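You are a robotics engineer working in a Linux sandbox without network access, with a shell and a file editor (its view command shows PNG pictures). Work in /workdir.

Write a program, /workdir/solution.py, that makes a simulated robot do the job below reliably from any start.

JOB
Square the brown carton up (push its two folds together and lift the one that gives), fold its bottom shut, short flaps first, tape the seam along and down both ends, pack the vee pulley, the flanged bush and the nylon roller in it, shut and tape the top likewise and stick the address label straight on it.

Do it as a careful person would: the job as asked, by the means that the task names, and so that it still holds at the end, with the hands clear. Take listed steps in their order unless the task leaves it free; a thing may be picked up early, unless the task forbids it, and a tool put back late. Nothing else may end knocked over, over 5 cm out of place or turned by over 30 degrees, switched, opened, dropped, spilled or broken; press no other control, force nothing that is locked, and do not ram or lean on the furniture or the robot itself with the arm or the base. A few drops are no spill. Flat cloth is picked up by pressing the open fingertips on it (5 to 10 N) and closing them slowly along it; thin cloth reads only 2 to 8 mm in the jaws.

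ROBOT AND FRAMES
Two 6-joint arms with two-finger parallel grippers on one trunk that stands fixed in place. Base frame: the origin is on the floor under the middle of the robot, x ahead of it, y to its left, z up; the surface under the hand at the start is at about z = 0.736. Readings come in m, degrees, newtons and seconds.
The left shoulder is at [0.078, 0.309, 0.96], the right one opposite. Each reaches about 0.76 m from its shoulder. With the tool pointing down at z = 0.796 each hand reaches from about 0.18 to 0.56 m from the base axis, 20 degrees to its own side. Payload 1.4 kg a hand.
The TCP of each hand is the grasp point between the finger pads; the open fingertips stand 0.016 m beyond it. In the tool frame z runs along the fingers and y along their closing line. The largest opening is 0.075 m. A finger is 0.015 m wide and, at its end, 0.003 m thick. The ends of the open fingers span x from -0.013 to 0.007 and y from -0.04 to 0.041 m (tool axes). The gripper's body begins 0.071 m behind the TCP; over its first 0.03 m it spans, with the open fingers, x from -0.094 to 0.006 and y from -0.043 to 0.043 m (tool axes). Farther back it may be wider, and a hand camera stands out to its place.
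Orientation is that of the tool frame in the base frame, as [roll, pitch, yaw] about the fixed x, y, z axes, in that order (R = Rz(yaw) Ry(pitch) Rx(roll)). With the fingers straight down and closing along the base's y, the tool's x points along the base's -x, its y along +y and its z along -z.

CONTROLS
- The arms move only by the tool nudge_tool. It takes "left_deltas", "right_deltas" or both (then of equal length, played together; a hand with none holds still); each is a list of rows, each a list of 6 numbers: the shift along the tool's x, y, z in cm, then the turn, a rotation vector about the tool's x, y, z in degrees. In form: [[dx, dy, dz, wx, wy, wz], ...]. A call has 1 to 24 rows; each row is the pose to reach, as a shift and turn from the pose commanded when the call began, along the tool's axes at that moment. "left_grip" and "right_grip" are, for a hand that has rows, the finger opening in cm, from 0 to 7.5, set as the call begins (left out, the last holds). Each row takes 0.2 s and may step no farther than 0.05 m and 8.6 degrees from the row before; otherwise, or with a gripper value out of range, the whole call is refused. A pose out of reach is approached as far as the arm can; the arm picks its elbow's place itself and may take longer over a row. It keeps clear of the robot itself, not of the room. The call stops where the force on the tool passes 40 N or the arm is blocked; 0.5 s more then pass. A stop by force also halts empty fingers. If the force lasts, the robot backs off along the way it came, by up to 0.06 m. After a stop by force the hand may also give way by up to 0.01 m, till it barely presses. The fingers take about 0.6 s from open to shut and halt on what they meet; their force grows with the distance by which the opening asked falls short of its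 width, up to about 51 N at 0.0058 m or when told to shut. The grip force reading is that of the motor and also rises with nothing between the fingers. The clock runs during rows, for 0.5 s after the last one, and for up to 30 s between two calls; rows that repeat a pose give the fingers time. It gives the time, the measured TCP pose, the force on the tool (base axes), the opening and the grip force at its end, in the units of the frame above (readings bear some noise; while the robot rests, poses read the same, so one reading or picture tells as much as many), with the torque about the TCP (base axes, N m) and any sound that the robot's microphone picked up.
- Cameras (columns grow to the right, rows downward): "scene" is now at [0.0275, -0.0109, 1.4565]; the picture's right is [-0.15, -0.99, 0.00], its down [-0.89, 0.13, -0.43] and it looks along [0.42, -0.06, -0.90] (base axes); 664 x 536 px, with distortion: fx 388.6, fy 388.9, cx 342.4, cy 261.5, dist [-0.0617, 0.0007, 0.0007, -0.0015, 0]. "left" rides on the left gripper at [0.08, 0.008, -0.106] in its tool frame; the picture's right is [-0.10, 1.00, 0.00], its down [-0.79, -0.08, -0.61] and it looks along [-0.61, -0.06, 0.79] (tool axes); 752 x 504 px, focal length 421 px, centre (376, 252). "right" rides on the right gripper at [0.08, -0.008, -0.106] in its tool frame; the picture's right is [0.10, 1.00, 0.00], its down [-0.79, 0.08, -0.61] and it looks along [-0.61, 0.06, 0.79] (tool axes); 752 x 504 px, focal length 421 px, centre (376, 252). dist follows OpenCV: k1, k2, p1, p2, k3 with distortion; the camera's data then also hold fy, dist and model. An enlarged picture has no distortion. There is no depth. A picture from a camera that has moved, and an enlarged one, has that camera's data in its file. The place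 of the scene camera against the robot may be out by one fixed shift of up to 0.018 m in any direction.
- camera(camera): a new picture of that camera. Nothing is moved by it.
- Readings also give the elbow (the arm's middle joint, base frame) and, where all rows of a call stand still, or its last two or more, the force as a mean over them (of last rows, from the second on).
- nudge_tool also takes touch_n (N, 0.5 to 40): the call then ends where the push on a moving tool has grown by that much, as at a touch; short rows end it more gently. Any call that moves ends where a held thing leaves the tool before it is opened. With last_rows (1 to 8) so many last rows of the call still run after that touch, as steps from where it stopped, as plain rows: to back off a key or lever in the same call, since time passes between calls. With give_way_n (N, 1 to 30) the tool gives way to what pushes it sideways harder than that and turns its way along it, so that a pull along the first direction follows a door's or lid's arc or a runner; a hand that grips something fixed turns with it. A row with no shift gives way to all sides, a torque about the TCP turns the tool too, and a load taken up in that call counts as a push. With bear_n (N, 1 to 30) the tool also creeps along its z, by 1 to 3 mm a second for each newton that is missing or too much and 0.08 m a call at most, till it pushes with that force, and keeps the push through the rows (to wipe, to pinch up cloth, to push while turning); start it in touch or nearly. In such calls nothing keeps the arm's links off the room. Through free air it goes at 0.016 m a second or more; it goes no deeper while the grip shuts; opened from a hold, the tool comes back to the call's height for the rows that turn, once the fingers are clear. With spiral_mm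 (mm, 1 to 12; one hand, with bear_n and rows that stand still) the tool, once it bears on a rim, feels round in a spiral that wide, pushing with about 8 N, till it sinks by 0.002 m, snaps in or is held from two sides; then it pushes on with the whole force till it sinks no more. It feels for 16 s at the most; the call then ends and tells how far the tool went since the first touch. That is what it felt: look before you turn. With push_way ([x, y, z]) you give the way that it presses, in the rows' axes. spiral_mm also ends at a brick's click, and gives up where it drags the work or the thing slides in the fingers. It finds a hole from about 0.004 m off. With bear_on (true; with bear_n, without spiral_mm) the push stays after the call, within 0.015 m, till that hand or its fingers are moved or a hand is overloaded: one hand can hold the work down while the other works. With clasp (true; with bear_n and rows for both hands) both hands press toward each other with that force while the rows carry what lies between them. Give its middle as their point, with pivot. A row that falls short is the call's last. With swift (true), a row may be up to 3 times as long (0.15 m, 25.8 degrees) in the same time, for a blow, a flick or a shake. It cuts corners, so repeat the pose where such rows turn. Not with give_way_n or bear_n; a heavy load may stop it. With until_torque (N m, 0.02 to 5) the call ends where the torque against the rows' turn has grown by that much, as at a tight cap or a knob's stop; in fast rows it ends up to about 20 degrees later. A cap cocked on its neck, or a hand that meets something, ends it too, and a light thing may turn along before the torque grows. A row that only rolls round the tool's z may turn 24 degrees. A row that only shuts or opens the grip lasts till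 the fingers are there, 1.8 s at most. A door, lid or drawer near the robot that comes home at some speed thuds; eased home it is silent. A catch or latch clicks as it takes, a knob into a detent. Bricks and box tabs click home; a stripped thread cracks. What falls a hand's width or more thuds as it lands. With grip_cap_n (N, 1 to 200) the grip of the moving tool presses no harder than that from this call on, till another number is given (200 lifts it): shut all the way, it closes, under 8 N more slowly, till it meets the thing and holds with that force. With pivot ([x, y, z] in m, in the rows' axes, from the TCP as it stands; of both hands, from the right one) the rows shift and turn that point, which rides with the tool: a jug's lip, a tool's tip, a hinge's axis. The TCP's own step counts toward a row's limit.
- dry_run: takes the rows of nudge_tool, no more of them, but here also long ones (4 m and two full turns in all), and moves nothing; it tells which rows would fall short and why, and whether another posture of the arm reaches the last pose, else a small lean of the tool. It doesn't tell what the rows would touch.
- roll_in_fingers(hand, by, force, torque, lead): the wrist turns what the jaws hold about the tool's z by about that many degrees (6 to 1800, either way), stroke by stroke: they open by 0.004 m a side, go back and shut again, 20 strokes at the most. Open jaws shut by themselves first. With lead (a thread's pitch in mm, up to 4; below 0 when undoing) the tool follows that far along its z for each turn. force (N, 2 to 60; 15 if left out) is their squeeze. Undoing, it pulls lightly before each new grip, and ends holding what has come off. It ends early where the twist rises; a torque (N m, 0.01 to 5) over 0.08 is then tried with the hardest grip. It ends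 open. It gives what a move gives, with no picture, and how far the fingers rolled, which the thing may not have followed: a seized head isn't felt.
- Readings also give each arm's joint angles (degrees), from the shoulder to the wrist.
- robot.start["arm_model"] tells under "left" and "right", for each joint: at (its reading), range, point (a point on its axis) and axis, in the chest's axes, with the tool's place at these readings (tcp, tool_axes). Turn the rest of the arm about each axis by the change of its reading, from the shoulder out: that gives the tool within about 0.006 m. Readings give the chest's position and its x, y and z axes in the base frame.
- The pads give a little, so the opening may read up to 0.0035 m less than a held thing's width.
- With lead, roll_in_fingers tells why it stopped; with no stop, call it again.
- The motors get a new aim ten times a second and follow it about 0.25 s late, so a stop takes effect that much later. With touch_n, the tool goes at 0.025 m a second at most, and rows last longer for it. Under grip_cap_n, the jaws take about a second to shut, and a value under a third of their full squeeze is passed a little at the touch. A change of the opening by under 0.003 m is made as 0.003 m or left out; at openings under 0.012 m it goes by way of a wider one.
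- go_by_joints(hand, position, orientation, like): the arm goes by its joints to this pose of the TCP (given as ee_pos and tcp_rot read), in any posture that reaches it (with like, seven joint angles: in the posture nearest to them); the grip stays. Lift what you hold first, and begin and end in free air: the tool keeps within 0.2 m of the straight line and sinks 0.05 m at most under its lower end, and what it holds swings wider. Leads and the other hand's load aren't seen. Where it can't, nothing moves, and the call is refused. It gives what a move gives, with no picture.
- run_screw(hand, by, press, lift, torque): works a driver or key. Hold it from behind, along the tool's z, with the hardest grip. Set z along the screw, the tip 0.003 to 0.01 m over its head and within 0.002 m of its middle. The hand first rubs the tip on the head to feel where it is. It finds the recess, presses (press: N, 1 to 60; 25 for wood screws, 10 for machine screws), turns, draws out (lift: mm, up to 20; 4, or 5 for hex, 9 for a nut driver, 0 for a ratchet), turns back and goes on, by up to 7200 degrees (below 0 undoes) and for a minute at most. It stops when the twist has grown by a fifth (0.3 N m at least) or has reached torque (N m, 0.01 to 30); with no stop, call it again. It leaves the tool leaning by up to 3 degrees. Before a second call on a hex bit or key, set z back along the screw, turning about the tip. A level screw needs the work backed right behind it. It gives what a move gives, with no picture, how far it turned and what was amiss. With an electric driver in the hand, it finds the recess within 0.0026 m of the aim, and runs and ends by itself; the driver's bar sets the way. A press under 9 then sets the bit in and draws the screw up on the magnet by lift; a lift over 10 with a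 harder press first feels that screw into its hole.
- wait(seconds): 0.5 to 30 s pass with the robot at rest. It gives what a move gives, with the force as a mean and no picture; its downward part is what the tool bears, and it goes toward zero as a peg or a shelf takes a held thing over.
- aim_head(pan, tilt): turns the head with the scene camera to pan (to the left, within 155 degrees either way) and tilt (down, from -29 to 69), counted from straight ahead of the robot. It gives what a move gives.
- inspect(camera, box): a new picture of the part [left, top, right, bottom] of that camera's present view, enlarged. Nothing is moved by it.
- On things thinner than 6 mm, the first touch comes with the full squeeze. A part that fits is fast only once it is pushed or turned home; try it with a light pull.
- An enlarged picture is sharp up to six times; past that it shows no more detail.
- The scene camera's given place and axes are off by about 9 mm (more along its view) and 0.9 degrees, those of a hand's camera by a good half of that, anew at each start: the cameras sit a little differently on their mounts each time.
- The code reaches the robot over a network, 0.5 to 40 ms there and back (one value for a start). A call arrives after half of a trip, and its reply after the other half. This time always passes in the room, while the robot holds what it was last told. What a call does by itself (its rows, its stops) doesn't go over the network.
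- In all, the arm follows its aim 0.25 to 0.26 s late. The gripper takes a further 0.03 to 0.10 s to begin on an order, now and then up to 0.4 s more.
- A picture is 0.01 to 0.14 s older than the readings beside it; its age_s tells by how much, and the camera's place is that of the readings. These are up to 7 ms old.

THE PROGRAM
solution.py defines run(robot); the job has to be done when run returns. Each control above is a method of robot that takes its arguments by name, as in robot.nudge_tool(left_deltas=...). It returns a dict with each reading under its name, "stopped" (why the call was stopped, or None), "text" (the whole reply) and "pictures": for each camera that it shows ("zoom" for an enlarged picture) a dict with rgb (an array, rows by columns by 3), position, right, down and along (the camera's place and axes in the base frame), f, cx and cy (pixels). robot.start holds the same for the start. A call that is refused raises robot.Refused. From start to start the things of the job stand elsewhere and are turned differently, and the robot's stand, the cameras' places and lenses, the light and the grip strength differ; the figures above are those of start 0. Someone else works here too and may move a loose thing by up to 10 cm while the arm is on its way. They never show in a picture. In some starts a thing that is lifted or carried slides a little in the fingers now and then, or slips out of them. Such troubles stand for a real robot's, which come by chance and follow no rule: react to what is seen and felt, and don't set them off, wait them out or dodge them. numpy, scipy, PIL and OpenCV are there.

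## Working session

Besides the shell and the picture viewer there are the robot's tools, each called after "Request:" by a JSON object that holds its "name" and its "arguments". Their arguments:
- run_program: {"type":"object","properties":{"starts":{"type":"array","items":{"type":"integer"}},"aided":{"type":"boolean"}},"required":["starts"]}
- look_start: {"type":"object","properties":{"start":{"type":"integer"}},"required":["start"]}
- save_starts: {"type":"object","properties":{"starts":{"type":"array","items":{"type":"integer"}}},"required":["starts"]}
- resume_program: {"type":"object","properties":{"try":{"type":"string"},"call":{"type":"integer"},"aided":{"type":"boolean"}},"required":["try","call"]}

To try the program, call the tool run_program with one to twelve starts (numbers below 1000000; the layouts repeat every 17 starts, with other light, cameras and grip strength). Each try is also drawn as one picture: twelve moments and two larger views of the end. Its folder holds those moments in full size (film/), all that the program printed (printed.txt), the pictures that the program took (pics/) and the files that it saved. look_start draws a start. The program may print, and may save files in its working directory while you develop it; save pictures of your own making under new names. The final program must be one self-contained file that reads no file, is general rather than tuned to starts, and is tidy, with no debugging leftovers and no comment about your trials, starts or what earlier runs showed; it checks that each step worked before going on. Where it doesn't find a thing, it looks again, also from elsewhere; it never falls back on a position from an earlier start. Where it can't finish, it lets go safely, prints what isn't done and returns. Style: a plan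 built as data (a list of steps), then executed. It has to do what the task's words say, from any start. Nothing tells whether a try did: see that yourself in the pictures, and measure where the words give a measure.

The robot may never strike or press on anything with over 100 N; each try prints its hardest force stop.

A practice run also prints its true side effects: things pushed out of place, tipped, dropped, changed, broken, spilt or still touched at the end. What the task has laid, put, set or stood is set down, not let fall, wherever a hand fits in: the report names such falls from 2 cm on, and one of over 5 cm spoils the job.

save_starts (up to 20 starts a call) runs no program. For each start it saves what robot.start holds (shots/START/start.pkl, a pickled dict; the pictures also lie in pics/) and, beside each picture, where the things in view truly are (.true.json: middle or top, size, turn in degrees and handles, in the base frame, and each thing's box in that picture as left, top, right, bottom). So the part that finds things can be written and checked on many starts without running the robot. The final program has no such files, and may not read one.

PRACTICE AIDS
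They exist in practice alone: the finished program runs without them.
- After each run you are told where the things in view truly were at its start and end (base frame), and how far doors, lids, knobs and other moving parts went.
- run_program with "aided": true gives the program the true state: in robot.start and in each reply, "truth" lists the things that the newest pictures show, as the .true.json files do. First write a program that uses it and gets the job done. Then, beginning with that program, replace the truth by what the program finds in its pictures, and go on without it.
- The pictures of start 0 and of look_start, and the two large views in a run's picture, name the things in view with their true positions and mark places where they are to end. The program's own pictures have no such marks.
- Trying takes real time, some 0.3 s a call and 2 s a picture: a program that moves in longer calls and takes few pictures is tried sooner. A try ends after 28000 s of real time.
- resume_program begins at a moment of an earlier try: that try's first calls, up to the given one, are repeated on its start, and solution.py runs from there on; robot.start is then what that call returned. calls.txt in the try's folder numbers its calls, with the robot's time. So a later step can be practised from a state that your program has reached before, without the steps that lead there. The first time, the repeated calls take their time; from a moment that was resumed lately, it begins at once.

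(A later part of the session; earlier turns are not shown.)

Request:
{"name": "run_program", "arguments": {"starts": [2016,3000,3001,3002,3003,3004,3005,3006,3007,3008,3009,3010]}}

```text
start 2016: the program ran to its end; ended at 247 s after 251 calls; force stops 0; side effects: none; picture: runs/123_start2016/film.png
truly, at the start (base frame, m): brown carton middle [0.563, -0.066, 0.735], turned -19.0 degrees; vee pulley middle [0.595, 0.166, 0.748], turned 85.0 degrees; brown carton inside top [0.549, -0.106, 0.812], turned -19.0 degrees; flanged bush middle [0.335, -0.027, 0.749], turned 74.0 degrees; nylon roller middle [0.437, 0.119, 0.75], turned -67.0 degrees; address label middle [0.491, 0.286, 0.809], turned -72.0 degrees; headed punch middle [0.13, 0.601, 0.771], turned -44.0 degrees; punch block middle [0.148, 0.584, 0.748], turned -44.0 degrees; brown carton left bottom flap middle [0.507, -0.134, 0.742], turned to 0.0 degrees (shut 90.0, open 0.0); brown carton front bottom flap middle [0.535, -0.148, 0.735], turned to 0.0 degrees (shut 90.0, open 0.0); backing plate middle [0.057, 0.532, 0.744], turned -47.0 degrees; brown carton left wall middle [0.534, -0.056, 0.742], turned to 2.0 degrees (shut 90.0, open 0.0); label feeder middle [0.523, 0.296, 0.771], turned -72.0 degrees; brown carton left top flap middle [0.561, 0.022, 0.742], turned to 0.0 degrees (shut 90.0, open 0.0); brown carton front top flap middle [0.591, 0.015, 0.735], turned to 0.0 degrees (shut 90.0, open 0.0); leaflet middle [0.129, 0.883, 0.866], turned -44.0 degrees
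truly, at the end (base frame, m): brown carton middle [0.563, -0.066, 0.735], turned -19.0 degrees; vee pulley middle [0.595, 0.166, 0.748], turned 85.0 degrees; brown carton inside top [0.549, -0.106, 0.812], turned -19.0 degrees; flanged bush middle [0.335, -0.027, 0.749], turned 74.0 degrees; nylon roller middle [0.437, 0.119, 0.75], turned -67.0 degrees; address label middle [0.491, 0.286, 0.809], turned -72.0 degrees; headed punch middle [0.166, 0.567, 0.771], turned -44.0 degrees; label feeder middle [0.523, 0.296, 0.771], turned -72.0 degrees; punch block middle [0.148, 0.584, 0.748], turned -44.0 degrees
truly, parts that move: brown carton left bottom flap turns from 90 (shut) to 0 (open) degrees: 0 at the start, 0 to 0 on the way, 0 at the end; brown carton front bottom flap turns from 90 (shut) to 0 (open) degrees: 0 at the start, 0 to 0 on the way, 0 at the end; brown carton left wall turns from 90 (shut) to 0 (open) degrees: 2 at the start, 2 to 2 on the way, 2 at the end; brown carton left top flap turns from 90 (shut) to 0 (open) degrees: 0 at the start, 0 to 0 on the way, 0 at the end; brown carton front top flap turns from 90 (shut) to 0 (open) degrees: 0 at the start, 0 to 0 on the way, 0 at the end; brown carton back top flap turns from 90 (shut) to 0 (open) degrees: 0 at the start, 0 to 0 on the way, 0 at the end; brown carton back wall turns from 90 (shut) to 0 (open) degrees: 178 at the start, 178 to 178 on the way, 178 at the end; brown carton right top flap turns from 90 (shut) to 0 (open) degrees: -0 at the start, -0 to -0 on the way, -0 at the end
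Attempt 1 to find the things did not work: the table has no room for the work within both hands' reach.
Attempt 2 to find the things did not work: the table has no room for the work within both hands' reach.
Attempt 3 to find the things did not work: the table has no room for the work within both hands' reach.
Attempt 4 to find the things did not work: the table has no room for the work within both hands' reach.
Attempt 5 to find the things did not work: the table has no room for the work within both hands' reach.
Attempt 6 to find the things did not work: the table has no room for the work within both hands' reach.
Attempt 7 to find the things did not work: the table has no room for the work within both hands' reach.
Attempt 8 to find the things did not work: the table has no room for the work within both hands' reach.
Could not find the things: the table has no room for the work within both hands' reach. Also not done: make room for the carton, push the carton's folds together and lift one, bend the carton open, stand it bottom up, set it square, lay the tape gun ready, fold the bottom's short flaps, fold the bottom's first long flap, fold the bottom's second long flap, tape the bottom, tip the carton on its end, tip it on its bottom, open the top wide, pack the vee pulley, pack the flanged bush, pack the nylon roller, fold the top's short flaps, fold the top's first long flap, fold the top's second long flap, tape the top, put the tape gun back, stick the label on, make sure that the label is straight.

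start 3000: the program ran to its end; ended at 1347 s after 662 calls; force stops 0; side effects: none; picture: runs/123_start3000/film.png
truly, at the start (base frame, m): brown carton middle [0.426, -0.151, 0.733], turned -70.0 degrees; vee pulley middle [0.6, -0.032, 0.745], turned -5.0 degrees; brown carton inside top [0.386, -0.166, 0.809], turned -70.0 degrees; flanged bush middle [0.339, 0.172, 0.746], turned -66.0 degrees; nylon roller middle [0.383, 0.05, 0.747], turned 35.0 degrees; address label middle [0.515, 0.105, 0.806], turned -89.0 degrees; brown carton left bottom flap middle [0.338, -0.151, 0.739], turned to 0.0 degrees (shut 90.0, open 0.0); brown carton front bottom flap middle [0.344, -0.181, 0.733], turned to 0.0 degrees (shut 90.0, open 0.0); brown carton left wall middle [0.415, -0.123, 0.739], turned to 2.0 degrees (shut 90.0, open 0.0); brown carton back bottom flap middle [0.395, -0.322, 0.742], turned to 0.0 degrees (shut 90.0, open 0.0); brown carton left top flap middle [0.493, -0.095, 0.739], turned to 0.0 degrees (shut 90.0, open 0.0); brown carton front top flap middle [0.507, -0.122, 0.733], turned to 0.0 degrees (shut 90.0, open 0.0); brown carton back wall middle [0.476, -0.292, 0.742], turned to 178.0 degrees (shut 90.0, open 0.0); brown carton back top flap middle [0.558, -0.263, 0.742], turned to 0.0 degrees (shut 90.0, open 0.0); label feeder middle [0.548, 0.106, 0.768], turned -89.0 degrees; red tape gun middle [0.439, -0.491, 0.76], turned 14.0 degrees
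truly, at the end (base frame, m): brown carton middle [0.366, -0.197, 0.781], turned 132.0 degrees; nylon roller middle [0.386, -0.11, 0.754], turned 69.0 degrees; address label middle [0.445, -0.119, 0.831], turned -136.0 degrees; top nut middle [0.38, 0.518, 0.738], turned 89.0 degrees; die spring middle [0.485, 0.476, 0.756], turned -91.0 degrees; red tape gun middle [0.438, -0.491, 0.76], turned 13.0 degrees; backing plate middle [0.477, 0.596, 0.741], turned -94.0 degrees; headed punch middle [0.576, 0.54, 0.768], turned -91.0 degrees; strip guide middle [0.358, 0.673, 0.736], turned -85.0 degrees; headed punch middle [0.576, 0.59, 0.768], turned -91.0 degrees; punch block middle [0.576, 0.565, 0.745], turned -91.0 degrees; brown carton front top flap middle [0.394, -0.172, 0.829], turned to 90.2 degrees (shut 90.0, open 0.0)
truly, parts that move: brown carton left bottom flap turns from 90 (shut) to 0 (open) degrees: 0 at the start, -5.4 to 156.4 on the way, 89.7 at the end; brown carton front bottom flap turns from 90 (shut) to 0 (open) degrees: 0 at the start, -0.2 to 90.5 on the way, 90 at the end; brown carton left wall turns from 90 (shut) to 0 (open) degrees: 2 at the start, 2 to 135 on the way, 88.1 at the end; brown carton back bottom flap turns from 90 (shut) to 0 (open) degrees: 0 at the start, -25.1 to 90.5 on the way, 90 at the end; brown carton left top flap turns from 90 (shut) to 0 (open) degrees: 0 at the start, -1.2 to 139.8 on the way, 89.9 at the end; brown carton front top flap turns from 90 (shut) to 0 (open) degrees: 0 at the start, -0.7 to 90.3 on the way, 90.2 at the end; brown carton back wall turns from 90 (shut) to 0 (open) degrees: 178 at the start, 45 to 178 on the way, 91.9 at the end; brown carton back top flap turns from 90 (shut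) to 0 (open) degrees: 0 at the start, -3.4 to 89.8 on the way, 89.8 at the end
The carton is packed, taped and labelled.

start 3001: the program ran to its end; ended at 1276 s after 638 calls; force stops 0; side effects: none; picture: runs/123_start3001/film.png
truly, at the start (base frame, m): brown carton middle [0.456, -0.157, 0.75], turned -87.0 degrees; vee pulley middle [0.459, 0.02, 0.763], turned -88.0 degrees; brown carton inside top [0.414, -0.159, 0.827], turned -87.0 degrees; flanged bush middle [0.425, 0.202, 0.764], turned 24.0 degrees; nylon roller middle [0.511, 0.093, 0.765], turned -66.0 degrees; address label middle [0.669, 0.163, 0.824], turned -121.0 degrees; brown carton left bottom flap middle [0.372, -0.131, 0.757], turned to 0.0 degrees (shut 90.0, open 0.0); brown carton front bottom flap middle [0.37, -0.162, 0.75], turned to 0.0 degrees (shut 90.0, open 0.0); brown carton left wall middle [0.454, -0.127, 0.757], turned to 2.0 degrees (shut 90.0, open 0.0); brown carton back bottom flap middle [0.378, -0.311, 0.76], turned to 0.0 degrees (shut 90.0, open 0.0); brown carton back wall middle [0.465, -0.306, 0.76], turned to 178.0 degrees (shut 90.0, open 0.0); brown carton left top flap middle [0.536, -0.122, 0.757], turned to 0.0 degrees (shut 90.0, open 0.0); top nut middle [0.504, 0.527, 0.756], turned 89.0 degrees; brown carton front top flap middle [0.542, -0.152, 0.75], turned to 0.0 degrees (shut 90.0, open 0.0); brown carton back top flap middle [0.551, -0.301, 0.76], turned to 0.0 degrees (shut 90.0, open 0.0); strip guide middle [0.482, 0.683, 0.754], turned -85.0 degrees
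truly, at the end (base frame, m): brown carton middle [0.438, -0.107, 0.799], turned 144.0 degrees; nylon roller middle [0.441, -0.022, 0.772], turned -76.0 degrees; address label middle [0.499, -0.014, 0.849], turned -126.0 degrees; top nut middle [0.504, 0.527, 0.756], turned 89.0 degrees; die spring middle [0.608, 0.485, 0.774], turned -91.0 degrees; strip guide middle [0.482, 0.683, 0.754], turned -85.0 degrees; backing plate middle [0.601, 0.605, 0.759], turned -94.0 degrees; red tape gun middle [0.586, -0.505, 0.778], turned 29.0 degrees
truly, parts that move: brown carton left bottom flap turns from 90 (shut) to 0 (open) degrees: 0 at the start, -5 to 157.3 on the way, 89.7 at the end; brown carton front bottom flap turns from 90 (shut) to 0 (open) degrees: 0 at the start, -0.7 to 90.5 on the way, 90 at the end; brown carton left wall turns from 90 (shut) to 0 (open) degrees: 2 at the start, 2 to 135 on the way, 87.5 at the end; brown carton back bottom flap turns from 90 (shut) to 0 (open) degrees: 0 at the start, -21.3 to 90.5 on the way, 90 at the end; brown carton back wall turns from 90 (shut) to 0 (open) degrees: 178 at the start, 45 to 178 on the way, 92.5 at the end; brown carton left top flap turns from 90 (shut) to 0 (open) degrees: 0 at the start, -1 to 139.8 on the way, 90 at the end; brown carton front top flap turns from 90 (shut) to 0 (open) degrees: 0 at the start, -1.5 to 90.3 on the way, 90.2 at the end; brown carton back top flap turns from 90 (shut) to 0 (open) degrees: 0 at the start, -2.3 to 90.3 on the way, 90.3 at the end
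The carton is packed, taped and labelled.

start 3002: the program ran to its end; ended at 807 s after 524 calls; force stops 0; side effects: none; picture: runs/123_start3002/film.png
truly, at the start (base frame, m): brown carton middle [0.563, -0.066, 0.736], turned -19.0 degrees; vee pulley middle [0.595, 0.167, 0.748], turned 85.0 degrees; brown carton inside top [0.549, -0.106, 0.812], turned -19.0 degrees; flanged bush middle [0.335, -0.027, 0.749], turned 74.0 degrees; nylon roller middle [0.437, 0.119, 0.75], turned -67.0 degrees; address label middle [0.491, 0.286, 0.809], turned -72.0 degrees; brown carton left bottom flap middle [0.507, -0.134, 0.742], turned to 0.0 degrees (shut 90.0, open 0.0); brown carton front bottom flap middle [0.535, -0.148, 0.736], turned to 0.0 degrees (shut 90.0, open 0.0); brown carton left wall middle [0.534, -0.056, 0.742], turned to 2.0 degrees (shut 90.0, open 0.0); label feeder middle [0.523, 0.296, 0.771], turned -72.0 degrees; brown carton left top flap middle [0.561, 0.022, 0.742], turned to 0.0 degrees (shut 90.0, open 0.0); brown carton front top flap middle [0.591, 0.016, 0.736], turned to 0.0 degrees (shut 90.0, open 0.0)
truly, at the end (base frame, m): brown carton middle [0.563, -0.066, 0.736], turned -19.0 degrees; vee pulley middle [0.595, 0.167, 0.748], turned 85.0 degrees; brown carton inside top [0.549, -0.106, 0.812], turned -19.0 degrees; flanged bush middle [0.335, -0.027, 0.749], turned 74.0 degrees; nylon roller middle [0.437, 0.119, 0.75], turned -67.0 degrees; address label middle [0.491, 0.286, 0.809], turned -72.0 degrees; label feeder middle [0.523, 0.296, 0.771], turned -72.0 degrees; punch block middle [0.148, 0.584, 0.748], turned -44.0 degrees
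truly, parts that move: brown carton left bottom flap turns from 90 (shut) to 0 (open) degrees: 0 at the start, 0 to 0 on the way, 0 at the end; brown carton front bottom flap turns from 90 (shut) to 0 (open) degrees: 0 at the start, 0 to 0 on the way, 0 at the end; brown carton left wall turns from 90 (shut) to 0 (open) degrees: 2 at the start, 2 to 2 on the way, 2 at the end; brown carton left top flap turns from 90 (shut) to 0 (open) degrees: 0 at the start, 0 to 0 on the way, 0 at the end; brown carton front top flap turns from 90 (shut) to 0 (open) degrees: 0 at the start, 0 to 0 on the way, 0 at the end; brown carton back top flap turns from 90 (shut) to 0 (open) degrees: 0 at the start, 0 to 0 on the way, 0 at the end; brown carton back wall turns from 90 (shut) to 0 (open) degrees: 178 at the start, 178 to 178 on the way, 178 at the end; brown carton right top flap turns from 90 (shut) to 0 (open) degrees: -0 at the start, -0 to -0 on the way, -0 at the end
Attempt 1 to learn where cameras and fingers are did not work: the left camera does not recognise the table.
Attempt 2 to learn where cameras and fingers are did not work: the left camera does not recognise the table.
Attempt 3 to learn where cameras and fingers are did not work: the left camera does not recognise the table.
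Attempt 4 to learn where cameras and fingers are did not work: the left camera does not show its fingers.
Attempt 5 to learn where cameras and fingers are did not work: the left camera does not recognise the table.
Attempt 6 to learn where cameras and fingers are did not work: the left camera does not recognise the table.
Attempt 7 to learn where cameras and fingers are did not work: the leaflet is not to be seen.
Attempt 8 to learn where cameras and fingers are did not work: the left camera does not recognise the table.
Could not learn where cameras and fingers are: the left camera does not recognise the table. Also not done: find the things, make room for the carton, push the carton's folds together and lift one, bend the carton open, stand it bottom up, set it square, lay the tape gun ready, fold the bottom's short flaps, fold the bottom's first long flap, fold the bottom's second long flap, tape the bottom, tip the carton on its end, tip it on its bottom, open the top wide, pack the vee pulley, pack the flanged bush, pack the nylon roller, fold the top's short flaps, fold the top's first long flap, fold the top's second long flap, tape the top, put the tape gun back, stick the label on, make sure that the label is straight.

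start 3003: the program ran to its end; ended at 1358 s after 669 calls; force stops 0; side effects: none; picture: runs/123_start3003/film.png
truly, at the start (base frame, m): brown carton middle [0.49, -0.152, 0.735], turned -104.0 degrees; vee pulley middle [0.536, 0.012, 0.747], turned -84.0 degrees; brown carton inside top [0.45, -0.142, 0.812], turned -104.0 degrees; flanged bush middle [0.382, 0.175, 0.748], turned -149.0 degrees; nylon roller middle [0.461, 0.062, 0.749], turned 162.0 degrees; address label middle [0.643, 0.116, 0.808], turned -96.0 degrees; brown carton left bottom flap middle [0.417, -0.103, 0.741], turned to 0.0 degrees (shut 90.0, open 0.0); brown carton front bottom flap middle [0.407, -0.132, 0.735], turned to 0.0 degrees (shut 90.0, open 0.0); brown carton back bottom flap middle [0.371, -0.277, 0.744], turned to 0.0 degrees (shut 90.0, open 0.0); brown carton left wall middle [0.498, -0.123, 0.741], turned to 2.0 degrees (shut 90.0, open 0.0); top nut middle [0.468, 0.51, 0.74], turned 90.0 degrees; brown carton back wall middle [0.455, -0.298, 0.744], turned to 178.0 degrees (shut 90.0, open 0.0); brown carton left top flap middle [0.578, -0.142, 0.741], turned to 0.0 degrees (shut 90.0, open 0.0); brown carton front top flap middle [0.574, -0.172, 0.735], turned to 0.0 degrees (shut 90.0, open 0.0); die spring middle [0.573, 0.47, 0.758], turned -90.0 degrees; strip guide middle [0.443, 0.665, 0.739], turned -84.0 degrees
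truly, at the end (base frame, m): brown carton middle [0.431, -0.114, 0.783], turned 142.0 degrees; nylon roller middle [0.445, -0.032, 0.757], turned 159.0 degrees; address label middle [0.496, -0.025, 0.833], turned -128.0 degrees; top nut middle [0.468, 0.51, 0.74], turned 90.0 degrees; die spring middle [0.573, 0.47, 0.758], turned -90.0 degrees; red tape gun middle [0.529, -0.519, 0.762], turned 5.0 degrees; backing plate middle [0.563, 0.59, 0.743], turned -93.0 degrees; headed punch middle [0.663, 0.535, 0.771], turned -90.0 degrees
truly, parts that move: brown carton left bottom flap turns from 90 (shut) to 0 (open) degrees: 0 at the start, -3.8 to 158.5 on the way, 89.7 at the end; brown carton front bottom flap turns from 90 (shut) to 0 (open) degrees: 0 at the start, -0.4 to 90.6 on the way, 90 at the end; brown carton back bottom flap turns from 90 (shut) to 0 (open) degrees: 0 at the start, -21.8 to 90.5 on the way, 90 at the end; brown carton left wall turns from 90 (shut) to 0 (open) degrees: 2 at the start, 2 to 135 on the way, 87.6 at the end; brown carton back wall turns from 90 (shut) to 0 (open) degrees: 178 at the start, 45 to 178 on the way, 92.4 at the end; brown carton left top flap turns from 90 (shut) to 0 (open) degrees: 0 at the start, -1.7 to 142.7 on the way, 90 at the end; brown carton front top flap turns from 90 (shut) to 0 (open) degrees: 0 at the start, -1.4 to 90.3 on the way, 90.2 at the end; brown carton back top flap turns from 90 (shut) to 0 (open) degrees: 0 at the start, -1.6 to 90.3 on the way, 90.3 at the end
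Attempt 1 to fold the top's short flaps did not work: the short flaps do not stay down.
The carton is packed, taped and labelled.

start 3004: the program ran to its end; ended at 1393 s after 671 calls; force stops 0; side effects: none; picture: runs/123_start3004/film.png
truly, at the start (base frame, m): brown carton middle [0.52, -0.141, 0.746], turned -87.0 degrees; vee pulley middle [0.545, 0.205, 0.758], turned -44.0 degrees; brown carton inside top [0.478, -0.143, 0.823], turned -87.0 degrees; flanged bush middle [0.379, 0.166, 0.759], turned -139.0 degrees; nylon roller middle [0.642, 0.016, 0.76], turned 109.0 degrees; address label middle [0.635, 0.121, 0.819], turned -87.0 degrees; brown carton left bottom flap middle [0.436, -0.115, 0.753], turned to 0.0 degrees (shut 90.0, open 0.0); brown carton front bottom flap middle [0.433, -0.145, 0.746], turned to 0.0 degrees (shut 90.0, open 0.0); top nut middle [0.441, 0.531, 0.751], turned 93.0 degrees; brown carton back bottom flap middle [0.441, -0.295, 0.755], turned to 0.0 degrees (shut 90.0, open 0.0); brown carton left wall middle [0.518, -0.111, 0.753], turned to 2.0 degrees (shut 90.0, open 0.0); brown carton back wall middle [0.527, -0.29, 0.755], turned to 178.0 degrees (shut 90.0, open 0.0); die spring middle [0.548, 0.497, 0.769], turned -87.0 degrees; strip guide middle [0.408, 0.685, 0.75], turned -81.0 degrees; brown carton left top flap middle [0.601, -0.106, 0.753], turned to 0.0 degrees (shut 90.0, open 0.0); brown carton front top flap middle [0.606, -0.136, 0.746], turned to 0.0 degrees (shut 90.0, open 0.0)
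truly, at the end (base frame, m): brown carton middle [0.426, -0.168, 0.794], turned 142.0 degrees; nylon roller middle [0.436, -0.082, 0.767], turned 86.0 degrees; address label middle [0.492, -0.073, 0.844], turned -128.0 degrees; top nut middle [0.441, 0.531, 0.751], turned 93.0 degrees; die spring middle [0.548, 0.497, 0.769], turned -87.0 degrees; strip guide middle [0.408, 0.685, 0.75], turned -81.0 degrees; backing plate middle [0.532, 0.616, 0.754], turned -90.0 degrees; headed punch middle [0.634, 0.566, 0.782], turned -87.0 degrees; red tape gun middle [0.575, -0.551, 0.773], turned 12.0 degrees; headed punch middle [0.632, 0.616, 0.782], turned -87.0 degrees
truly, parts that move: brown carton left bottom flap turns from 90 (shut) to 0 (open) degrees: 0 at the start, -5.8 to 163.8 on the way, 89.7 at the end; brown carton front bottom flap turns from 90 (shut) to 0 (open) degrees: 0 at the start, -0.6 to 90.6 on the way, 90 at the end; brown carton back bottom flap turns from 90 (shut) to 0 (open) degrees: 0 at the start, -22.1 to 90.5 on the way, 90 at the end; brown carton left wall turns from 90 (shut) to 0 (open) degrees: 2 at the start, 2 to 135 on the way, 87.4 at the end; brown carton back wall turns from 90 (shut) to 0 (open) degrees: 178 at the start, 45 to 178 on the way, 92.6 at the end; brown carton left top flap turns from 90 (shut) to 0 (open) degrees: 0 at the start, -1.5 to 139.8 on the way, 89.9 at the end; brown carton front top flap turns from 90 (shut) to 0 (open) degrees: 0 at the start, -0.9 to 90.3 on the way, 90.2 at the end; brown carton back top flap turns from 90 (shut) to 0 (open) degrees: 0 at the start, -1.1 to 90 on the way, 89.9 at the end
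Attempt 1 to fold the bottom's short flaps did not work: the short flaps do not stay down.
The carton is packed, taped and labelled.

start 3005: the program ran to its end; ended at 1331 s after 674 calls; force stops 0; side effects: none; picture: runs/123_start3005/film.png
truly, at the start (base frame, m): brown carton middle [0.385, -0.176, 0.746], turned -78.0 degrees; vee pulley middle [0.522, 0.014, 0.758], turned -162.0 degrees; brown carton inside top [0.344, -0.185, 0.823], turned -78.0 degrees; flanged bush middle [0.355, 0.097, 0.759], turned 72.0 degrees; nylon roller middle [0.602, 0.048, 0.76], turned -131.0 degrees; address label middle [0.466, 0.186, 0.82], turned -70.0 degrees; top nut middle [0.343, 0.54, 0.751], turned 94.0 degrees; brown carton left bottom flap middle [0.298, -0.164, 0.753], turned to 0.0 degrees (shut 90.0, open 0.0); die spring middle [0.45, 0.508, 0.769], turned -86.0 degrees; brown carton front bottom flap middle [0.301, -0.194, 0.746], turned to 0.0 degrees (shut 90.0, open 0.0); brown carton left wall middle [0.379, -0.146, 0.753], turned to 2.0 degrees (shut 90.0, open 0.0); brown carton back bottom flap middle [0.333, -0.341, 0.755], turned to 0.0 degrees (shut 90.0, open 0.0); brown carton back wall middle [0.418, -0.322, 0.755], turned to 178.0 degrees (shut 90.0, open 0.0); brown carton left top flap middle [0.459, -0.129, 0.753], turned to 0.0 degrees (shut 90.0, open 0.0); backing plate middle [0.432, 0.627, 0.754], turned -89.0 degrees; brown carton front top flap middle [0.47, -0.157, 0.746], turned to 0.0 degrees (shut 90.0, open 0.0)
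truly, at the end (base frame, m): brown carton middle [0.399, -0.137, 0.794], turned 136.0 degrees; nylon roller middle [0.417, -0.052, 0.768], turned -88.0 degrees; address label middle [0.472, -0.057, 0.844], turned -135.0 degrees; die spring middle [0.45, 0.508, 0.769], turned -86.0 degrees; top nut middle [0.343, 0.54, 0.751], turned 94.0 degrees; headed punch middle [0.535, 0.579, 0.782], turned -86.0 degrees; backing plate middle [0.432, 0.627, 0.754], turned -89.0 degrees; label feeder middle [0.497, 0.197, 0.782], turned -70.0 degrees; headed punch middle [0.532, 0.629, 0.782], turned -86.0 degrees; punch block middle [0.533, 0.604, 0.758], turned -86.0 degrees; red tape gun middle [0.513, -0.581, 0.773], turned 17.0 degrees; strip guide middle [0.306, 0.693, 0.75], turned -80.0 degrees
truly, parts that move: brown carton left bottom flap turns from 90 (shut) to 0 (open) degrees: 0 at the start, -4.3 to 157.9 on the way, 89.7 at the end; brown carton front bottom flap turns from 90 (shut) to 0 (open) degrees: 0 at the start, -0.3 to 90.5 on the way, 90 at the end; brown carton left wall turns from 90 (shut) to 0 (open) degrees: 2 at the start, 2 to 135 on the way, 87.5 at the end; brown carton back bottom flap turns from 90 (shut) to 0 (open) degrees: 0 at the start, -18.5 to 90.2 on the way, 90 at the end; brown carton back wall turns from 90 (shut) to 0 (open) degrees: 178 at the start, 45 to 178 on the way, 92.5 at the end; brown carton left top flap turns from 90 (shut) to 0 (open) degrees: 0 at the start, -1.2 to 139.8 on the way, 90 at the end; brown carton front top flap turns from 90 (shut) to 0 (open) degrees: 0 at the start, -0.5 to 90.3 on the way, 90.2 at the end; brown carton back top flap turns from 90 (shut) to 0 (open) degrees: 0 at the start, -2.1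 to 90.3 on the way, 90.3 at the end
The carton is packed, taped and labelled.

start 3006: the program ran to its end; ended at 1328 s after 657 calls; force stops 0; side effects: none; picture: runs/123_start3006/film.png
truly, at the start (base frame, m): brown carton middle [0.435, -0.176, 0.738], turned -84.0 degrees; vee pulley middle [0.313, 0.13, 0.75], turned -100.0 degrees; brown carton inside top [0.393, -0.18, 0.815], turned -84.0 degrees; flanged bush middle [0.455, 0.051, 0.751], turned 112.0 degrees; nylon roller middle [0.555, -0.031, 0.752], turned 145.0 degrees; address label middle [0.487, 0.188, 0.811], turned -100.0 degrees; brown carton front bottom flap middle [0.349, -0.185, 0.738], turned to 0.0 degrees (shut 90.0, open 0.0); brown carton left bottom flap middle [0.349, -0.154, 0.745], turned to 0.0 degrees (shut 90.0, open 0.0); brown carton back bottom flap middle [0.365, -0.334, 0.747], turned to 0.0 degrees (shut 90.0, open 0.0); brown carton left wall middle [0.431, -0.146, 0.745], turned to 2.0 degrees (shut 90.0, open 0.0); top nut middle [0.333, 0.515, 0.743], turned 96.0 degrees; brown carton back wall middle [0.45, -0.325, 0.747], turned to 178.0 degrees (shut 90.0, open 0.0); die spring middle [0.441, 0.486, 0.761], turned -84.0 degrees; brown carton left top flap middle [0.513, -0.137, 0.745], turned to 0.0 degrees (shut 90.0, open 0.0); brown carton front top flap middle [0.52, -0.166, 0.738], turned to 0.0 degrees (shut 90.0, open 0.0); brown carton back top flap middle [0.536, -0.315, 0.747], turned to 0.0 degrees (shut 90.0, open 0.0)
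truly, at the end (base frame, m): brown carton middle [0.402, -0.131, 0.786], turned 141.0 degrees; nylon roller middle [0.412, -0.049, 0.759], turned 114.0 degrees; address label middle [0.467, -0.045, 0.836], turned -130.0 degrees; die spring middle [0.441, 0.486, 0.761], turned -84.0 degrees; top nut middle [0.333, 0.515, 0.743], turned 96.0 degrees; headed punch middle [0.524, 0.56, 0.774], turned -84.0 degrees; backing plate middle [0.419, 0.604, 0.746], turned -87.0 degrees; headed punch middle [0.519, 0.609, 0.774], turned -84.0 degrees; punch block middle [0.522, 0.585, 0.75], turned -84.0 degrees; strip guide middle [0.292, 0.667, 0.742], turned -78.0 degrees; label feeder middle [0.519, 0.182, 0.774], turned -100.0 degrees
truly, parts that move: brown carton front bottom flap turns from 90 (shut) to 0 (open) degrees: 0 at the start, -0.2 to 90.6 on the way, 90 at the end; brown carton left bottom flap turns from 90 (shut) to 0 (open) degrees: 0 at the start, -4.8 to 157.8 on the way, 89.7 at the end; brown carton back bottom flap turns from 90 (shut) to 0 (open) degrees: 0 at the start, -21.2 to 90.5 on the way, 90 at the end; brown carton left wall turns from 90 (shut) to 0 (open) degrees: 2 at the start, 2 to 135 on the way, 88.1 at the end; brown carton back wall turns from 90 (shut) to 0 (open) degrees: 178 at the start, 45 to 178 on the way, 91.9 at the end; brown carton left top flap turns from 90 (shut) to 0 (open) degrees: 0 at the start, -1.3 to 139.8 on the way, 90 at the end; brown carton front top flap turns from 90 (shut) to 0 (open) degrees: 0 at the start, -1.1 to 90.4 on the way, 90.2 at the end; brown carton back top flap turns from 90 (shut) to 0 (open) degrees: 0 at the start, -0.8 to 90.3 on the way, 90.3 at the end
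The carton is packed, taped and labelled.

start 3007: the simulator could not run this start; take another

start 3008: the program ran to its end; ended at 1319 s after 648 calls; force stops 0; side effects: none; picture: runs/123_start3008/film.png
truly, at the start (base frame, m): vee pulley middle [0.353, -0.112, 0.758], turned -144.0 degrees; brown carton inside top [0.488, -0.235, 0.823], turned -132.0 degrees; flanged bush middle [0.542, 0.141, 0.759], turned 5.0 degrees; nylon roller middle [0.394, 0.21, 0.76], turned 155.0 degrees; address label middle [0.629, 0.028, 0.819], turned -103.0 degrees; top nut middle [0.42, 0.449, 0.751], turned 89.0 degrees; die spring middle [0.524, 0.406, 0.769], turned -91.0 degrees; strip guide middle [0.399, 0.604, 0.75], turned -85.0 degrees; brown carton back bottom flap middle [0.355, -0.318, 0.755], turned to 0.0 degrees (shut 90.0, open 0.0); backing plate middle [0.517, 0.526, 0.754], turned -94.0 degrees; brown carton front bottom flap middle [0.455, -0.206, 0.746], turned to 0.0 degrees (shut 90.0, open 0.0); brown carton left bottom flap middle [0.478, -0.186, 0.753], turned to 0.0 degrees (shut 90.0, open 0.0); brown carton back wall middle [0.419, -0.375, 0.755], turned to 178.0 degrees (shut 90.0, open 0.0); headed punch middle [0.616, 0.469, 0.782], turned -91.0 degrees; brown carton left wall middle [0.539, -0.241, 0.753], turned to 2.0 degrees (shut 90.0, open 0.0); headed punch middle [0.617, 0.519, 0.782], turned -91.0 degrees
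truly, at the end (base frame, m): brown carton middle [0.369, -0.197, 0.794], turned 132.0 degrees; vee pulley middle [0.467, -0.2, 0.766], turned -134.0 degrees; flanged bush middle [0.419, -0.149, 0.763], turned -23.0 degrees; nylon roller middle [0.393, -0.114, 0.768], turned 123.0 degrees; address label middle [0.454, -0.121, 0.846], turned -138.0 degrees; top nut middle [0.42, 0.449, 0.751], turned 89.0 degrees; die spring middle [0.524, 0.406, 0.769], turned -91.0 degrees; strip guide middle [0.399, 0.604, 0.75], turned -85.0 degrees; backing plate middle [0.517, 0.526, 0.754], turned -94.0 degrees; headed punch middle [0.616, 0.469, 0.782], turned -91.0 degrees; headed punch middle [0.617, 0.519, 0.782], turned -91.0 degrees; punch block middle [0.616, 0.494, 0.758], turned -91.0 degrees; red tape gun middle [0.512, -0.667, 0.773], turned -15.0 degrees; brown carton front top flap middle [0.397, -0.172, 0.842], turned to 90.2 degrees (shut 90.0, open 0.0); brown carton left top flap middle [0.47, -0.196, 0.839], turned to 89.9 degrees (shut 90.0, open 0.0)
truly, parts that move: brown carton back bottom flap turns from 90 (shut) to 0 (open) degrees: 0 at the start, -18.8 to 90.6 on the way, 90 at the end; brown carton front bottom flap turns from 90 (shut) to 0 (open) degrees: 0 at the start, -1 to 90.6 on the way, 90 at the end; brown carton left bottom flap turns from 90 (shut) to 0 (open) degrees: 0 at the start, -5.5 to 158.3 on the way, 89.7 at the end; brown carton back wall turns from 90 (shut) to 0 (open) degrees: 178 at the start, 45 to 178 on the way, 91.7 at the end; brown carton left wall turns from 90 (shut) to 0 (open) degrees: 2 at the start, 2 to 135 on the way, 88.3 at the end; brown carton back top flap turns from 90 (shut) to 0 (open) degrees: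 0 at the start, -0.6 to 88.1 on the way, 88 at the end; brown carton right bottom flap turns from 90 (shut) to 0 (open) degrees: -0 at the start, -1.5 to 157.7 on the way, 89.7 at the end; brown carton left top flap turns from 90 (shut) to 0 (open) degrees: 0 at the start, -0.9 to 139.8 on the way, 89.9 at the end
The carton is packed, taped and labelled.

start 3009: the simulator could not run this start; take another

start 3010: the program ran to its end; ended at 1324 s after 665 calls; force stops 0; side effects: none; picture: runs/123_start3010/film.png
truly, at the start (base frame, m): brown carton middle [0.49, -0.159, 0.751], turned -65.0 degrees; vee pulley middle [0.414, 0.057, 0.763], turned 175.0 degrees; brown carton inside top [0.452, -0.177, 0.827], turned -65.0 degrees; flanged bush middle [0.535, 0.022, 0.764], turned -169.0 degrees; nylon roller middle [0.341, -0.032, 0.765], turned 177.0 degrees; address label middle [0.506, 0.164, 0.824], turned -95.0 degrees; brown carton left bottom flap middle [0.403, -0.167, 0.757], turned to 0.0 degrees (shut 90.0, open 0.0); brown carton front bottom flap middle [0.412, -0.196, 0.751], turned to 0.0 degrees (shut 90.0, open 0.0); brown carton left wall middle [0.477, -0.132, 0.757], turned to 2.0 degrees (shut 90.0, open 0.0); brown carton back bottom flap middle [0.476, -0.331, 0.76], turned to 0.0 degrees (shut 90.0, open 0.0); top nut middle [0.449, 0.536, 0.756], turned 88.0 degrees; brown carton left top flap middle [0.552, -0.097, 0.757], turned to 0.0 degrees (shut 90.0, open 0.0); brown carton back wall middle [0.554, -0.295, 0.76], turned to 178.0 degrees (shut 90.0, open 0.0); brown carton front top flap middle [0.568, -0.122, 0.751], turned to 0.0 degrees (shut 90.0, open 0.0); die spring middle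 [0.553, 0.493, 0.774], turned -92.0 degrees; brown carton back top flap middle [0.632, -0.258, 0.76], turned to 0.0 degrees (shut 90.0, open 0.0)
truly, at the end (base frame, m): brown carton middle [0.396, -0.132, 0.799], turned 139.0 degrees; nylon roller middle [0.408, -0.048, 0.772], turned -175.0 degrees; address label middle [0.466, -0.046, 0.849], turned -132.0 degrees; top nut middle [0.449, 0.536, 0.756], turned 88.0 degrees; die spring middle [0.553, 0.493, 0.774], turned -92.0 degrees; red tape gun middle [0.501, -0.593, 0.778], turned -3.0 degrees; backing plate middle [0.546, 0.614, 0.759], turned -95.0 degrees; headed punch middle [0.644, 0.556, 0.786], turned -92.0 degrees; label feeder middle [0.539, 0.161, 0.786], turned -95.0 degrees; headed punch middle [0.646, 0.606, 0.786], turned -92.0 degrees
truly, parts that move: brown carton left bottom flap turns from 90 (shut) to 0 (open) degrees: 0 at the start, -6.3 to 158.4 on the way, 89.7 at the end; brown carton front bottom flap turns from 90 (shut) to 0 (open) degrees: 0 at the start, -0.5 to 90.5 on the way, 90 at the end; brown carton left wall turns from 90 (shut) to 0 (open) degrees: 2 at the start, 2 to 135 on the way, 87.6 at the end; brown carton back bottom flap turns from 90 (shut) to 0 (open) degrees: 0 at the start, -17.4 to 90.5 on the way, 90 at the end; brown carton left top flap turns from 90 (shut) to 0 (open) degrees: 0 at the start, -1.2 to 139.8 on the way, 90 at the end; brown carton back wall turns from 90 (shut) to 0 (open) degrees: 178 at the start, 45 to 178 on the way, 92.4 at the end; brown carton front top flap turns from 90 (shut) to 0 (open) degrees: 0 at the start, -1.7 to 90.3 on the way, 90.2 at the end; brown carton back top flap turns from 90 (shut) to 0 (open) degrees: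 0 at the start, -1.8 to 90.3 on the way, 90.3 at the end
Attempt 1 to make room for the carton did not work: the fingers missed the vee pulley.
The carton is packed, taped and labelled.
```

```bash
cd /workdir; ls -d runs/123*; python - <<'EOF'
import glob,os,cv2,numpy as np
d='/workdir/runs/123_start3008'
P=sorted(glob.glob(d+'/pics/*.png'),key=lambda p:int(os.path.basename(p).split('_')[0]))
print([os.path.basename(p) for p in P[-16:]])
EOF
python dev/sheet.py 123 8 10; cat dev/dryall.sh; wc -l dev/dry*.py
```

```text
runs/123_start2016
runs/123_start3000
runs/123_start3001
runs/123_start3002
runs/123_start3003
runs/123_start3004
runs/123_start3005
runs/123_start3006
runs/123_start3007
runs/123_start3008
runs/123_start3009
runs/123_start3010
['608_zoom.png', '615_zoom.png', '620_zoom.png', '639_zoom.png', '641_zoom.png', '644_right.png', '648_zoom.png', '650_zoom.png', '663_zoom.png', '665_zoom.png', '667_zoom.png', '675_zoom.png', '682_zoom.png', '685_zoom.png', '702_zoom.png', '704_zoom.png']
#!/bin/bash
# dryall.sh STEP: kinematic dry run of all layouts
cd /workdir; A=($(cat dev/all.txt))
(python3 dev/dry.py $(for a in ${A[@]:0:9}; do echo $a:$1; done) > /tmp/d1.txt 2>&1) & python3 dev/dry.py $(for a in ${A[@]:9}; do echo $a:$1; done) > /tmp/d2.txt 2>&1; wait
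cat /tmp/d1.txt /tmp/d2.txt | python3 -c "
import sys,re
for l in sys.stdin:
    out=[];step=''
    for p in l.strip().split(' | '):
        if p.startswith('#'): step=p; continue
        if re.match('$2' or 'zzz',p): continue
        p=re.sub(r' nz=.*','',p)
        if out and out[-1].endswith(p): continue
        out.append((step+' '+p).strip()); step=''
    print(' | '.join(out))"
  41 dev/dry.py
  17 dev/dry_extra.py
  13 dev/dry_label.py
  71 total
```

View /workdir/my/a.png

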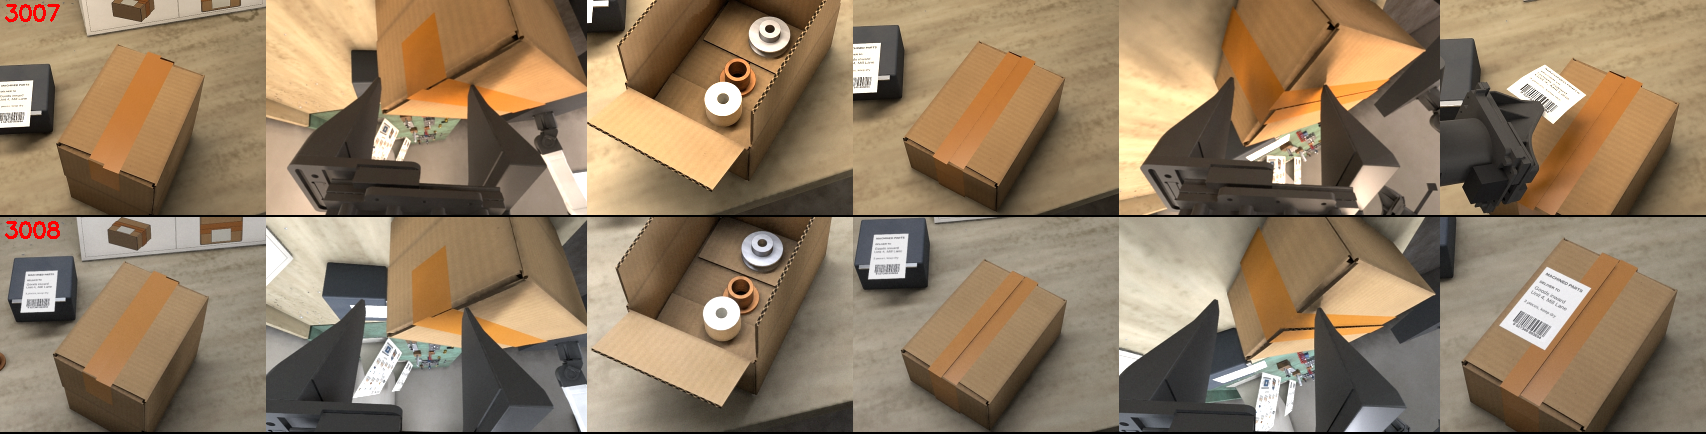

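```bash
cd /workdir && for s in 3006 3007 3008 3009 3010; do echo == $s; ls runs/123_start$s | tr '\n' ' '; echo; ls -l --time-style=full-iso -tr runs/123_start$s/pics/*.png | sed -n '1p;$p' | awk '{print $7,$9}'; tail -2 runs/123_start$s/calls.txt 2>/dev/null | cut -c1-200; cat runs/123_start$s/printed.txt 2>/dev/null | head -3; done; free -g; nproc
```

```text
== 3006
calls.txt film film.png pics printed.txt solution.py 
00:00:00.000000000 runs/123_start3006/pics/714_zoom.png
00:00:00.000000000 runs/123_start3006/pics/000_left.png
656 1327.9 s wait
657 1328.0 s inspect
The carton is packed, taped and labelled.
== 3007
pics printed.txt solution.py 
00:00:00.000000000 runs/123_start3007/pics/861_zoom.png
00:00:00.000000000 runs/123_start3007/pics/000_left.png
Attempt 1 to push the carton's folds together and lift one did not work: the fold does not give.
Attempt 1 to pack the nylon roller did not work: the fingers missed the nylon roller.
== 3008
calls.txt film film.png pics printed.txt solution.py 
00:00:00.000000000 runs/123_start3008/pics/704_zoom.png
00:00:00.000000000 runs/123_start3008/pics/000_left.png
647 1318.6 s wait
648 1318.6 s inspect
The carton is packed, taped and labelled.
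== 3009
pics printed.txt solution.py 
00:00:00.000000000 runs/123_start3009/pics/819_zoom.png
00:00:00.000000000 runs/123_start3009/pics/000_left.png
Attempt 1 to pack the vee pulley did not work: the vee pulley is out of reach.
Attempt 2 to pack the vee pulley did not work: the vee pulley is out of reach.
The carton is packed, taped and labelled.
== 3010
calls.txt film film.png pics printed.txt solution.py 
00:00:00.000000000 runs/123_start3010/pics/724_zoom.png
00:00:00.000000000 runs/123_start3010/pics/000_left.png
664 1324.3 s wait
665 1324.3 s inspect
Attempt 1 to make room for the carton did not work: the fingers missed the vee pulley.
The carton is packed, taped and labelled.
               total        used        free      shared  buff/cache   available
Mem:               3           0           3           0           0           3
Swap:              0           0           0
2
```

```bash
cd /workdir && for d in runs/*_start*; do [ -f $d/calls.txt ] || echo "no calls.txt: $d $(ls $d/pics 2>/dev/null | sort -n | tail -1)"; done; for d in runs/*_start*; do [ -f $d/calls.txt ] && echo "$(tail -1 $d/calls.txt | cut -d' ' -f1-3) $(ls $d/pics 2>/dev/null | grep -c png) $(ls $d/pics 2>/dev/null | sort -n | tail -1) $d"; done | sort -n | tail -12; ls runs/123_start3007/pics | grep -c png; ls runs/123_start3009/pics | grep -c png
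```

```text
no calls.txt: runs/002_start0 000_scene.png
no calls.txt: runs/123_start3007 861_zoom.png
no calls.txt: runs/123_start3009 819_zoom.png
760 1452.7 s 150 819_scene.png runs/083_start14
764 1506.2 s 139 822_scene.png runs/105_start49
766 1536.1 s 136 826_zoom.png runs/101_start1001
770 1495.6 s 138 830_zoom.png runs/101_start1003
782 1528.8 s 148 840_scene.png runs/095_start28
787 1553.1 s 140 848_zoom.png runs/112_start2006
800 1628.1 s 143 860_scene.png runs/097_start38
809 1552.6 s 141 869_zoom.png runs/112_start2000
816 1947.3 s 2 884_scene.png runs/091_start25
901 2048.3 s 8 970_scene.png runs/093_start25
916 1536.9 s 151 978_scene.png runs/118_start43
961 1536.8 s 251 1016_right.png runs/112_start2004
141
138
```

Request:
{"name": "run_program", "arguments": {"starts": [3007,3009]}}

```text
start 3007: the program ran to its end; ended at 1361 s after 674 calls; force stops 0; side effects: none; picture: runs/124_start3007/film.png
truly, at the start (base frame, m): brown carton middle [0.494, -0.17, 0.732], turned -57.0 degrees; vee pulley middle [0.344, -0.015, 0.744], turned 47.0 degrees; brown carton inside top [0.459, -0.193, 0.808], turned -57.0 degrees; flanged bush middle [0.392, 0.083, 0.745], turned 37.0 degrees; nylon roller middle [0.347, 0.16, 0.746], turned 145.0 degrees; address label middle [0.556, 0.063, 0.805], turned -102.0 degrees; brown carton left bottom flap middle [0.409, -0.189, 0.738], turned to 0.0 degrees (shut 90.0, open 0.0); brown carton front bottom flap middle [0.422, -0.217, 0.732], turned to 0.0 degrees (shut 90.0, open 0.0); brown carton left wall middle [0.478, -0.145, 0.738], turned to 2.0 degrees (shut 90.0, open 0.0); label feeder middle [0.588, 0.056, 0.767], turned -102.0 degrees; brown carton left top flap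 middle [0.547, -0.1, 0.738], turned to 0.0 degrees (shut 90.0, open 0.0); brown carton back bottom flap middle [0.504, -0.343, 0.741], turned to 0.0 degrees (shut 90.0, open 0.0); brown carton front top flap middle [0.567, -0.123, 0.732], turned to 0.0 degrees (shut 90.0, open 0.0); brown carton back wall middle [0.576, -0.296, 0.741], turned to 178.0 degrees (shut 90.0, open 0.0); die spring middle [0.485, 0.448, 0.755], turned -87.0 degrees; top nut middle [0.378, 0.483, 0.737], turned 93.0 degrees
truly, at the end (base frame, m): brown carton middle [0.351, -0.175, 0.78], turned 134.0 degrees; nylon roller middle [0.37, -0.09, 0.754], turned 125.0 degrees; address label middle [0.431, -0.093, 0.83], turned -137.0 degrees; top nut middle [0.378, 0.483, 0.737], turned 93.0 degrees; die spring middle [0.485, 0.448, 0.755], turned -87.0 degrees; backing plate middle [0.47, 0.567, 0.74], turned -90.0 degrees; headed punch middle [0.572, 0.517, 0.767], turned -87.0 degrees; strip guide middle [0.347, 0.637, 0.735], turned -81.0 degrees; headed punch middle [0.57, 0.567, 0.767], turned -87.0 degrees; punch block middle [0.571, 0.542, 0.744], turned -87.0 degrees; red tape gun middle [0.534, -0.598, 0.759], turned 27.0 degrees; brown carton front top flap middle [0.378, -0.148, 0.828], turned to 90.2 degrees (shut 90.0, open 0.0); brown carton left top flap middle [0.451, -0.17, 0.824], turned to 90.0 degrees (shut 90.0, open 0.0)
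truly, parts that move: brown carton left bottom flap turns from 90 (shut) to 0 (open) degrees: 0 at the start, -4.4 to 157 on the way, 89.7 at the end; brown carton front bottom flap turns from 90 (shut) to 0 (open) degrees: 0 at the start, -0.6 to 90.5 on the way, 90 at the end; brown carton left wall turns from 90 (shut) to 0 (open) degrees: 2 at the start, 2 to 135 on the way, 87.5 at the end; brown carton left top flap turns from 90 (shut) to 0 (open) degrees: 0 at the start, -1.7 to 139.8 on the way, 90 at the end; brown carton back bottom flap turns from 90 (shut) to 0 (open) degrees: 0 at the start, -21.6 to 90.5 on the way, 90 at the end; brown carton front top flap turns from 90 (shut) to 0 (open) degrees: 0 at the start, -0.2 to 90.3 on the way, 90.2 at the end; brown carton back wall turns from 90 (shut) to 0 (open) degrees: 178 at the start, 45 to 178 on the way, 92.5 at the end; brown carton back top flap turns from 90 (shut) to 0 (open) degrees: 0 at the start, -1.4 to 90.3 on the way, 90.3 at the end
The carton is packed, taped and labelled.

start 3009: the program ran to its end; ended at 1556 s after 829 calls; force stops 0; side effects: none; picture: runs/124_start3009/film.png
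truly, at the start (base frame, m): vee pulley middle [0.318, 0.02, 0.763], turned -1.0 degrees; brown carton inside top [0.32, -0.159, 0.827], turned -105.0 degrees; flanged bush middle [0.392, 0.043, 0.764], turned -118.0 degrees; nylon roller middle [0.286, 0.132, 0.765], turned 162.0 degrees; address label middle [0.454, 0.148, 0.824], turned -85.0 degrees; top nut middle [0.36, 0.481, 0.756], turned 87.0 degrees; brown carton back wall middle [0.321, -0.315, 0.76], turned to 178.0 degrees (shut 90.0, open 0.0); die spring middle [0.463, 0.437, 0.774], turned -93.0 degrees; brown carton back bottom flap middle [0.238, -0.292, 0.76], turned to 0.0 degrees (shut 90.0, open 0.0); brown carton left wall middle [0.369, -0.142, 0.757], turned to 2.0 degrees (shut 90.0, open 0.0); brown carton front bottom flap middle [0.278, -0.148, 0.751], turned to 0.0 degrees (shut 90.0, open 0.0); brown carton left bottom flap middle [0.289, -0.12, 0.757], turned to 0.0 degrees (shut 90.0, open 0.0); brown carton back top flap middle [0.404, -0.338, 0.76], turned to 0.0 degrees (shut 90.0, open 0.0); brown carton front top flap middle [0.444, -0.194, 0.751], turned to 0.0 degrees (shut 90.0, open 0.0); brown carton left top flap middle [0.448, -0.164, 0.757], turned to 0.0 degrees (shut 90.0, open 0.0); strip guide middle [0.343, 0.637, 0.754], turned -87.0 degrees
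truly, at the end (base frame, m): brown carton middle [0.342, -0.217, 0.799], turned 135.0 degrees; nylon roller middle [0.361, -0.135, 0.772], turned 130.0 degrees; address label middle [0.418, -0.14, 0.849], turned -137.0 degrees; top nut middle [0.36, 0.481, 0.756], turned 87.0 degrees; die spring middle [0.463, 0.437, 0.774], turned -93.0 degrees; red tape gun middle [0.387, -0.555, 0.778], turned -1.0 degrees; backing plate middle [0.459, 0.557, 0.759], turned -96.0 degrees; headed punch middle [0.556, 0.497, 0.786], turned -93.0 degrees; strip guide middle [0.343, 0.637, 0.754], turned -87.0 degrees; headed punch middle [0.559, 0.547, 0.786], turned -93.0 degrees; punch block middle [0.557, 0.522, 0.763], turned -93.0 degrees; label feeder middle [0.487, 0.15, 0.786], turned -85.0 degrees; brown carton front top flap middle [0.369, -0.19, 0.847], turned to 90.2 degrees (shut 90.0, open 0.0); brown carton left top flap middle [0.442, -0.21, 0.843], turned to 89.9 degrees (shut 90.0, open 0.0); die shoe middle [0.453, 0.747, 0.773], turned -93.0 degrees
truly, parts that move: brown carton back wall turns from 90 (shut) to 0 (open) degrees: 178 at the start, 45 to 178 on the way, 92.3 at the end; brown carton back bottom flap turns from 90 (shut) to 0 (open) degrees: 0 at the start, -17.5 to 90.5 on the way, 90 at the end; brown carton left wall turns from 90 (shut) to 0 (open) degrees: 2 at the start, 2 to 135 on the way, 87.7 at the end; brown carton front bottom flap turns from 90 (shut) to 0 (open) degrees: 0 at the start, -0.2 to 90.5 on the way, 90 at the end; brown carton left bottom flap turns from 90 (shut) to 0 (open) degrees: 0 at the start, -6.1 to 157.9 on the way, 89.7 at the end; brown carton back top flap turns from 90 (shut) to 0 (open) degrees: 0 at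 the start, -2.1 to 89.7 on the way, 89.7 at the end; brown carton front top flap turns from 90 (shut) to 0 (open) degrees: 0 at the start, -7.6 to 90.3 on the way, 90.2 at the end; brown carton left top flap turns from 90 (shut) to 0 (open) degrees: 0 at the start, -1.4 to 139.8 on the way, 89.9 at the end
Attempt 1 to pack the vee pulley did not work: the vee pulley is out of reach.
Attempt 2 to pack the vee pulley did not work: the vee pulley is out of reach.
Attempt 3 to pack the vee pulley did not work: the vee pulley is out of reach.
Attempt 4 to pack the vee pulley did not work: the vee pulley is out of reach.
Attempt 5 to pack the vee pulley did not work: the vee pulley is out of reach.
The carton is packed, taped and labelled.
```

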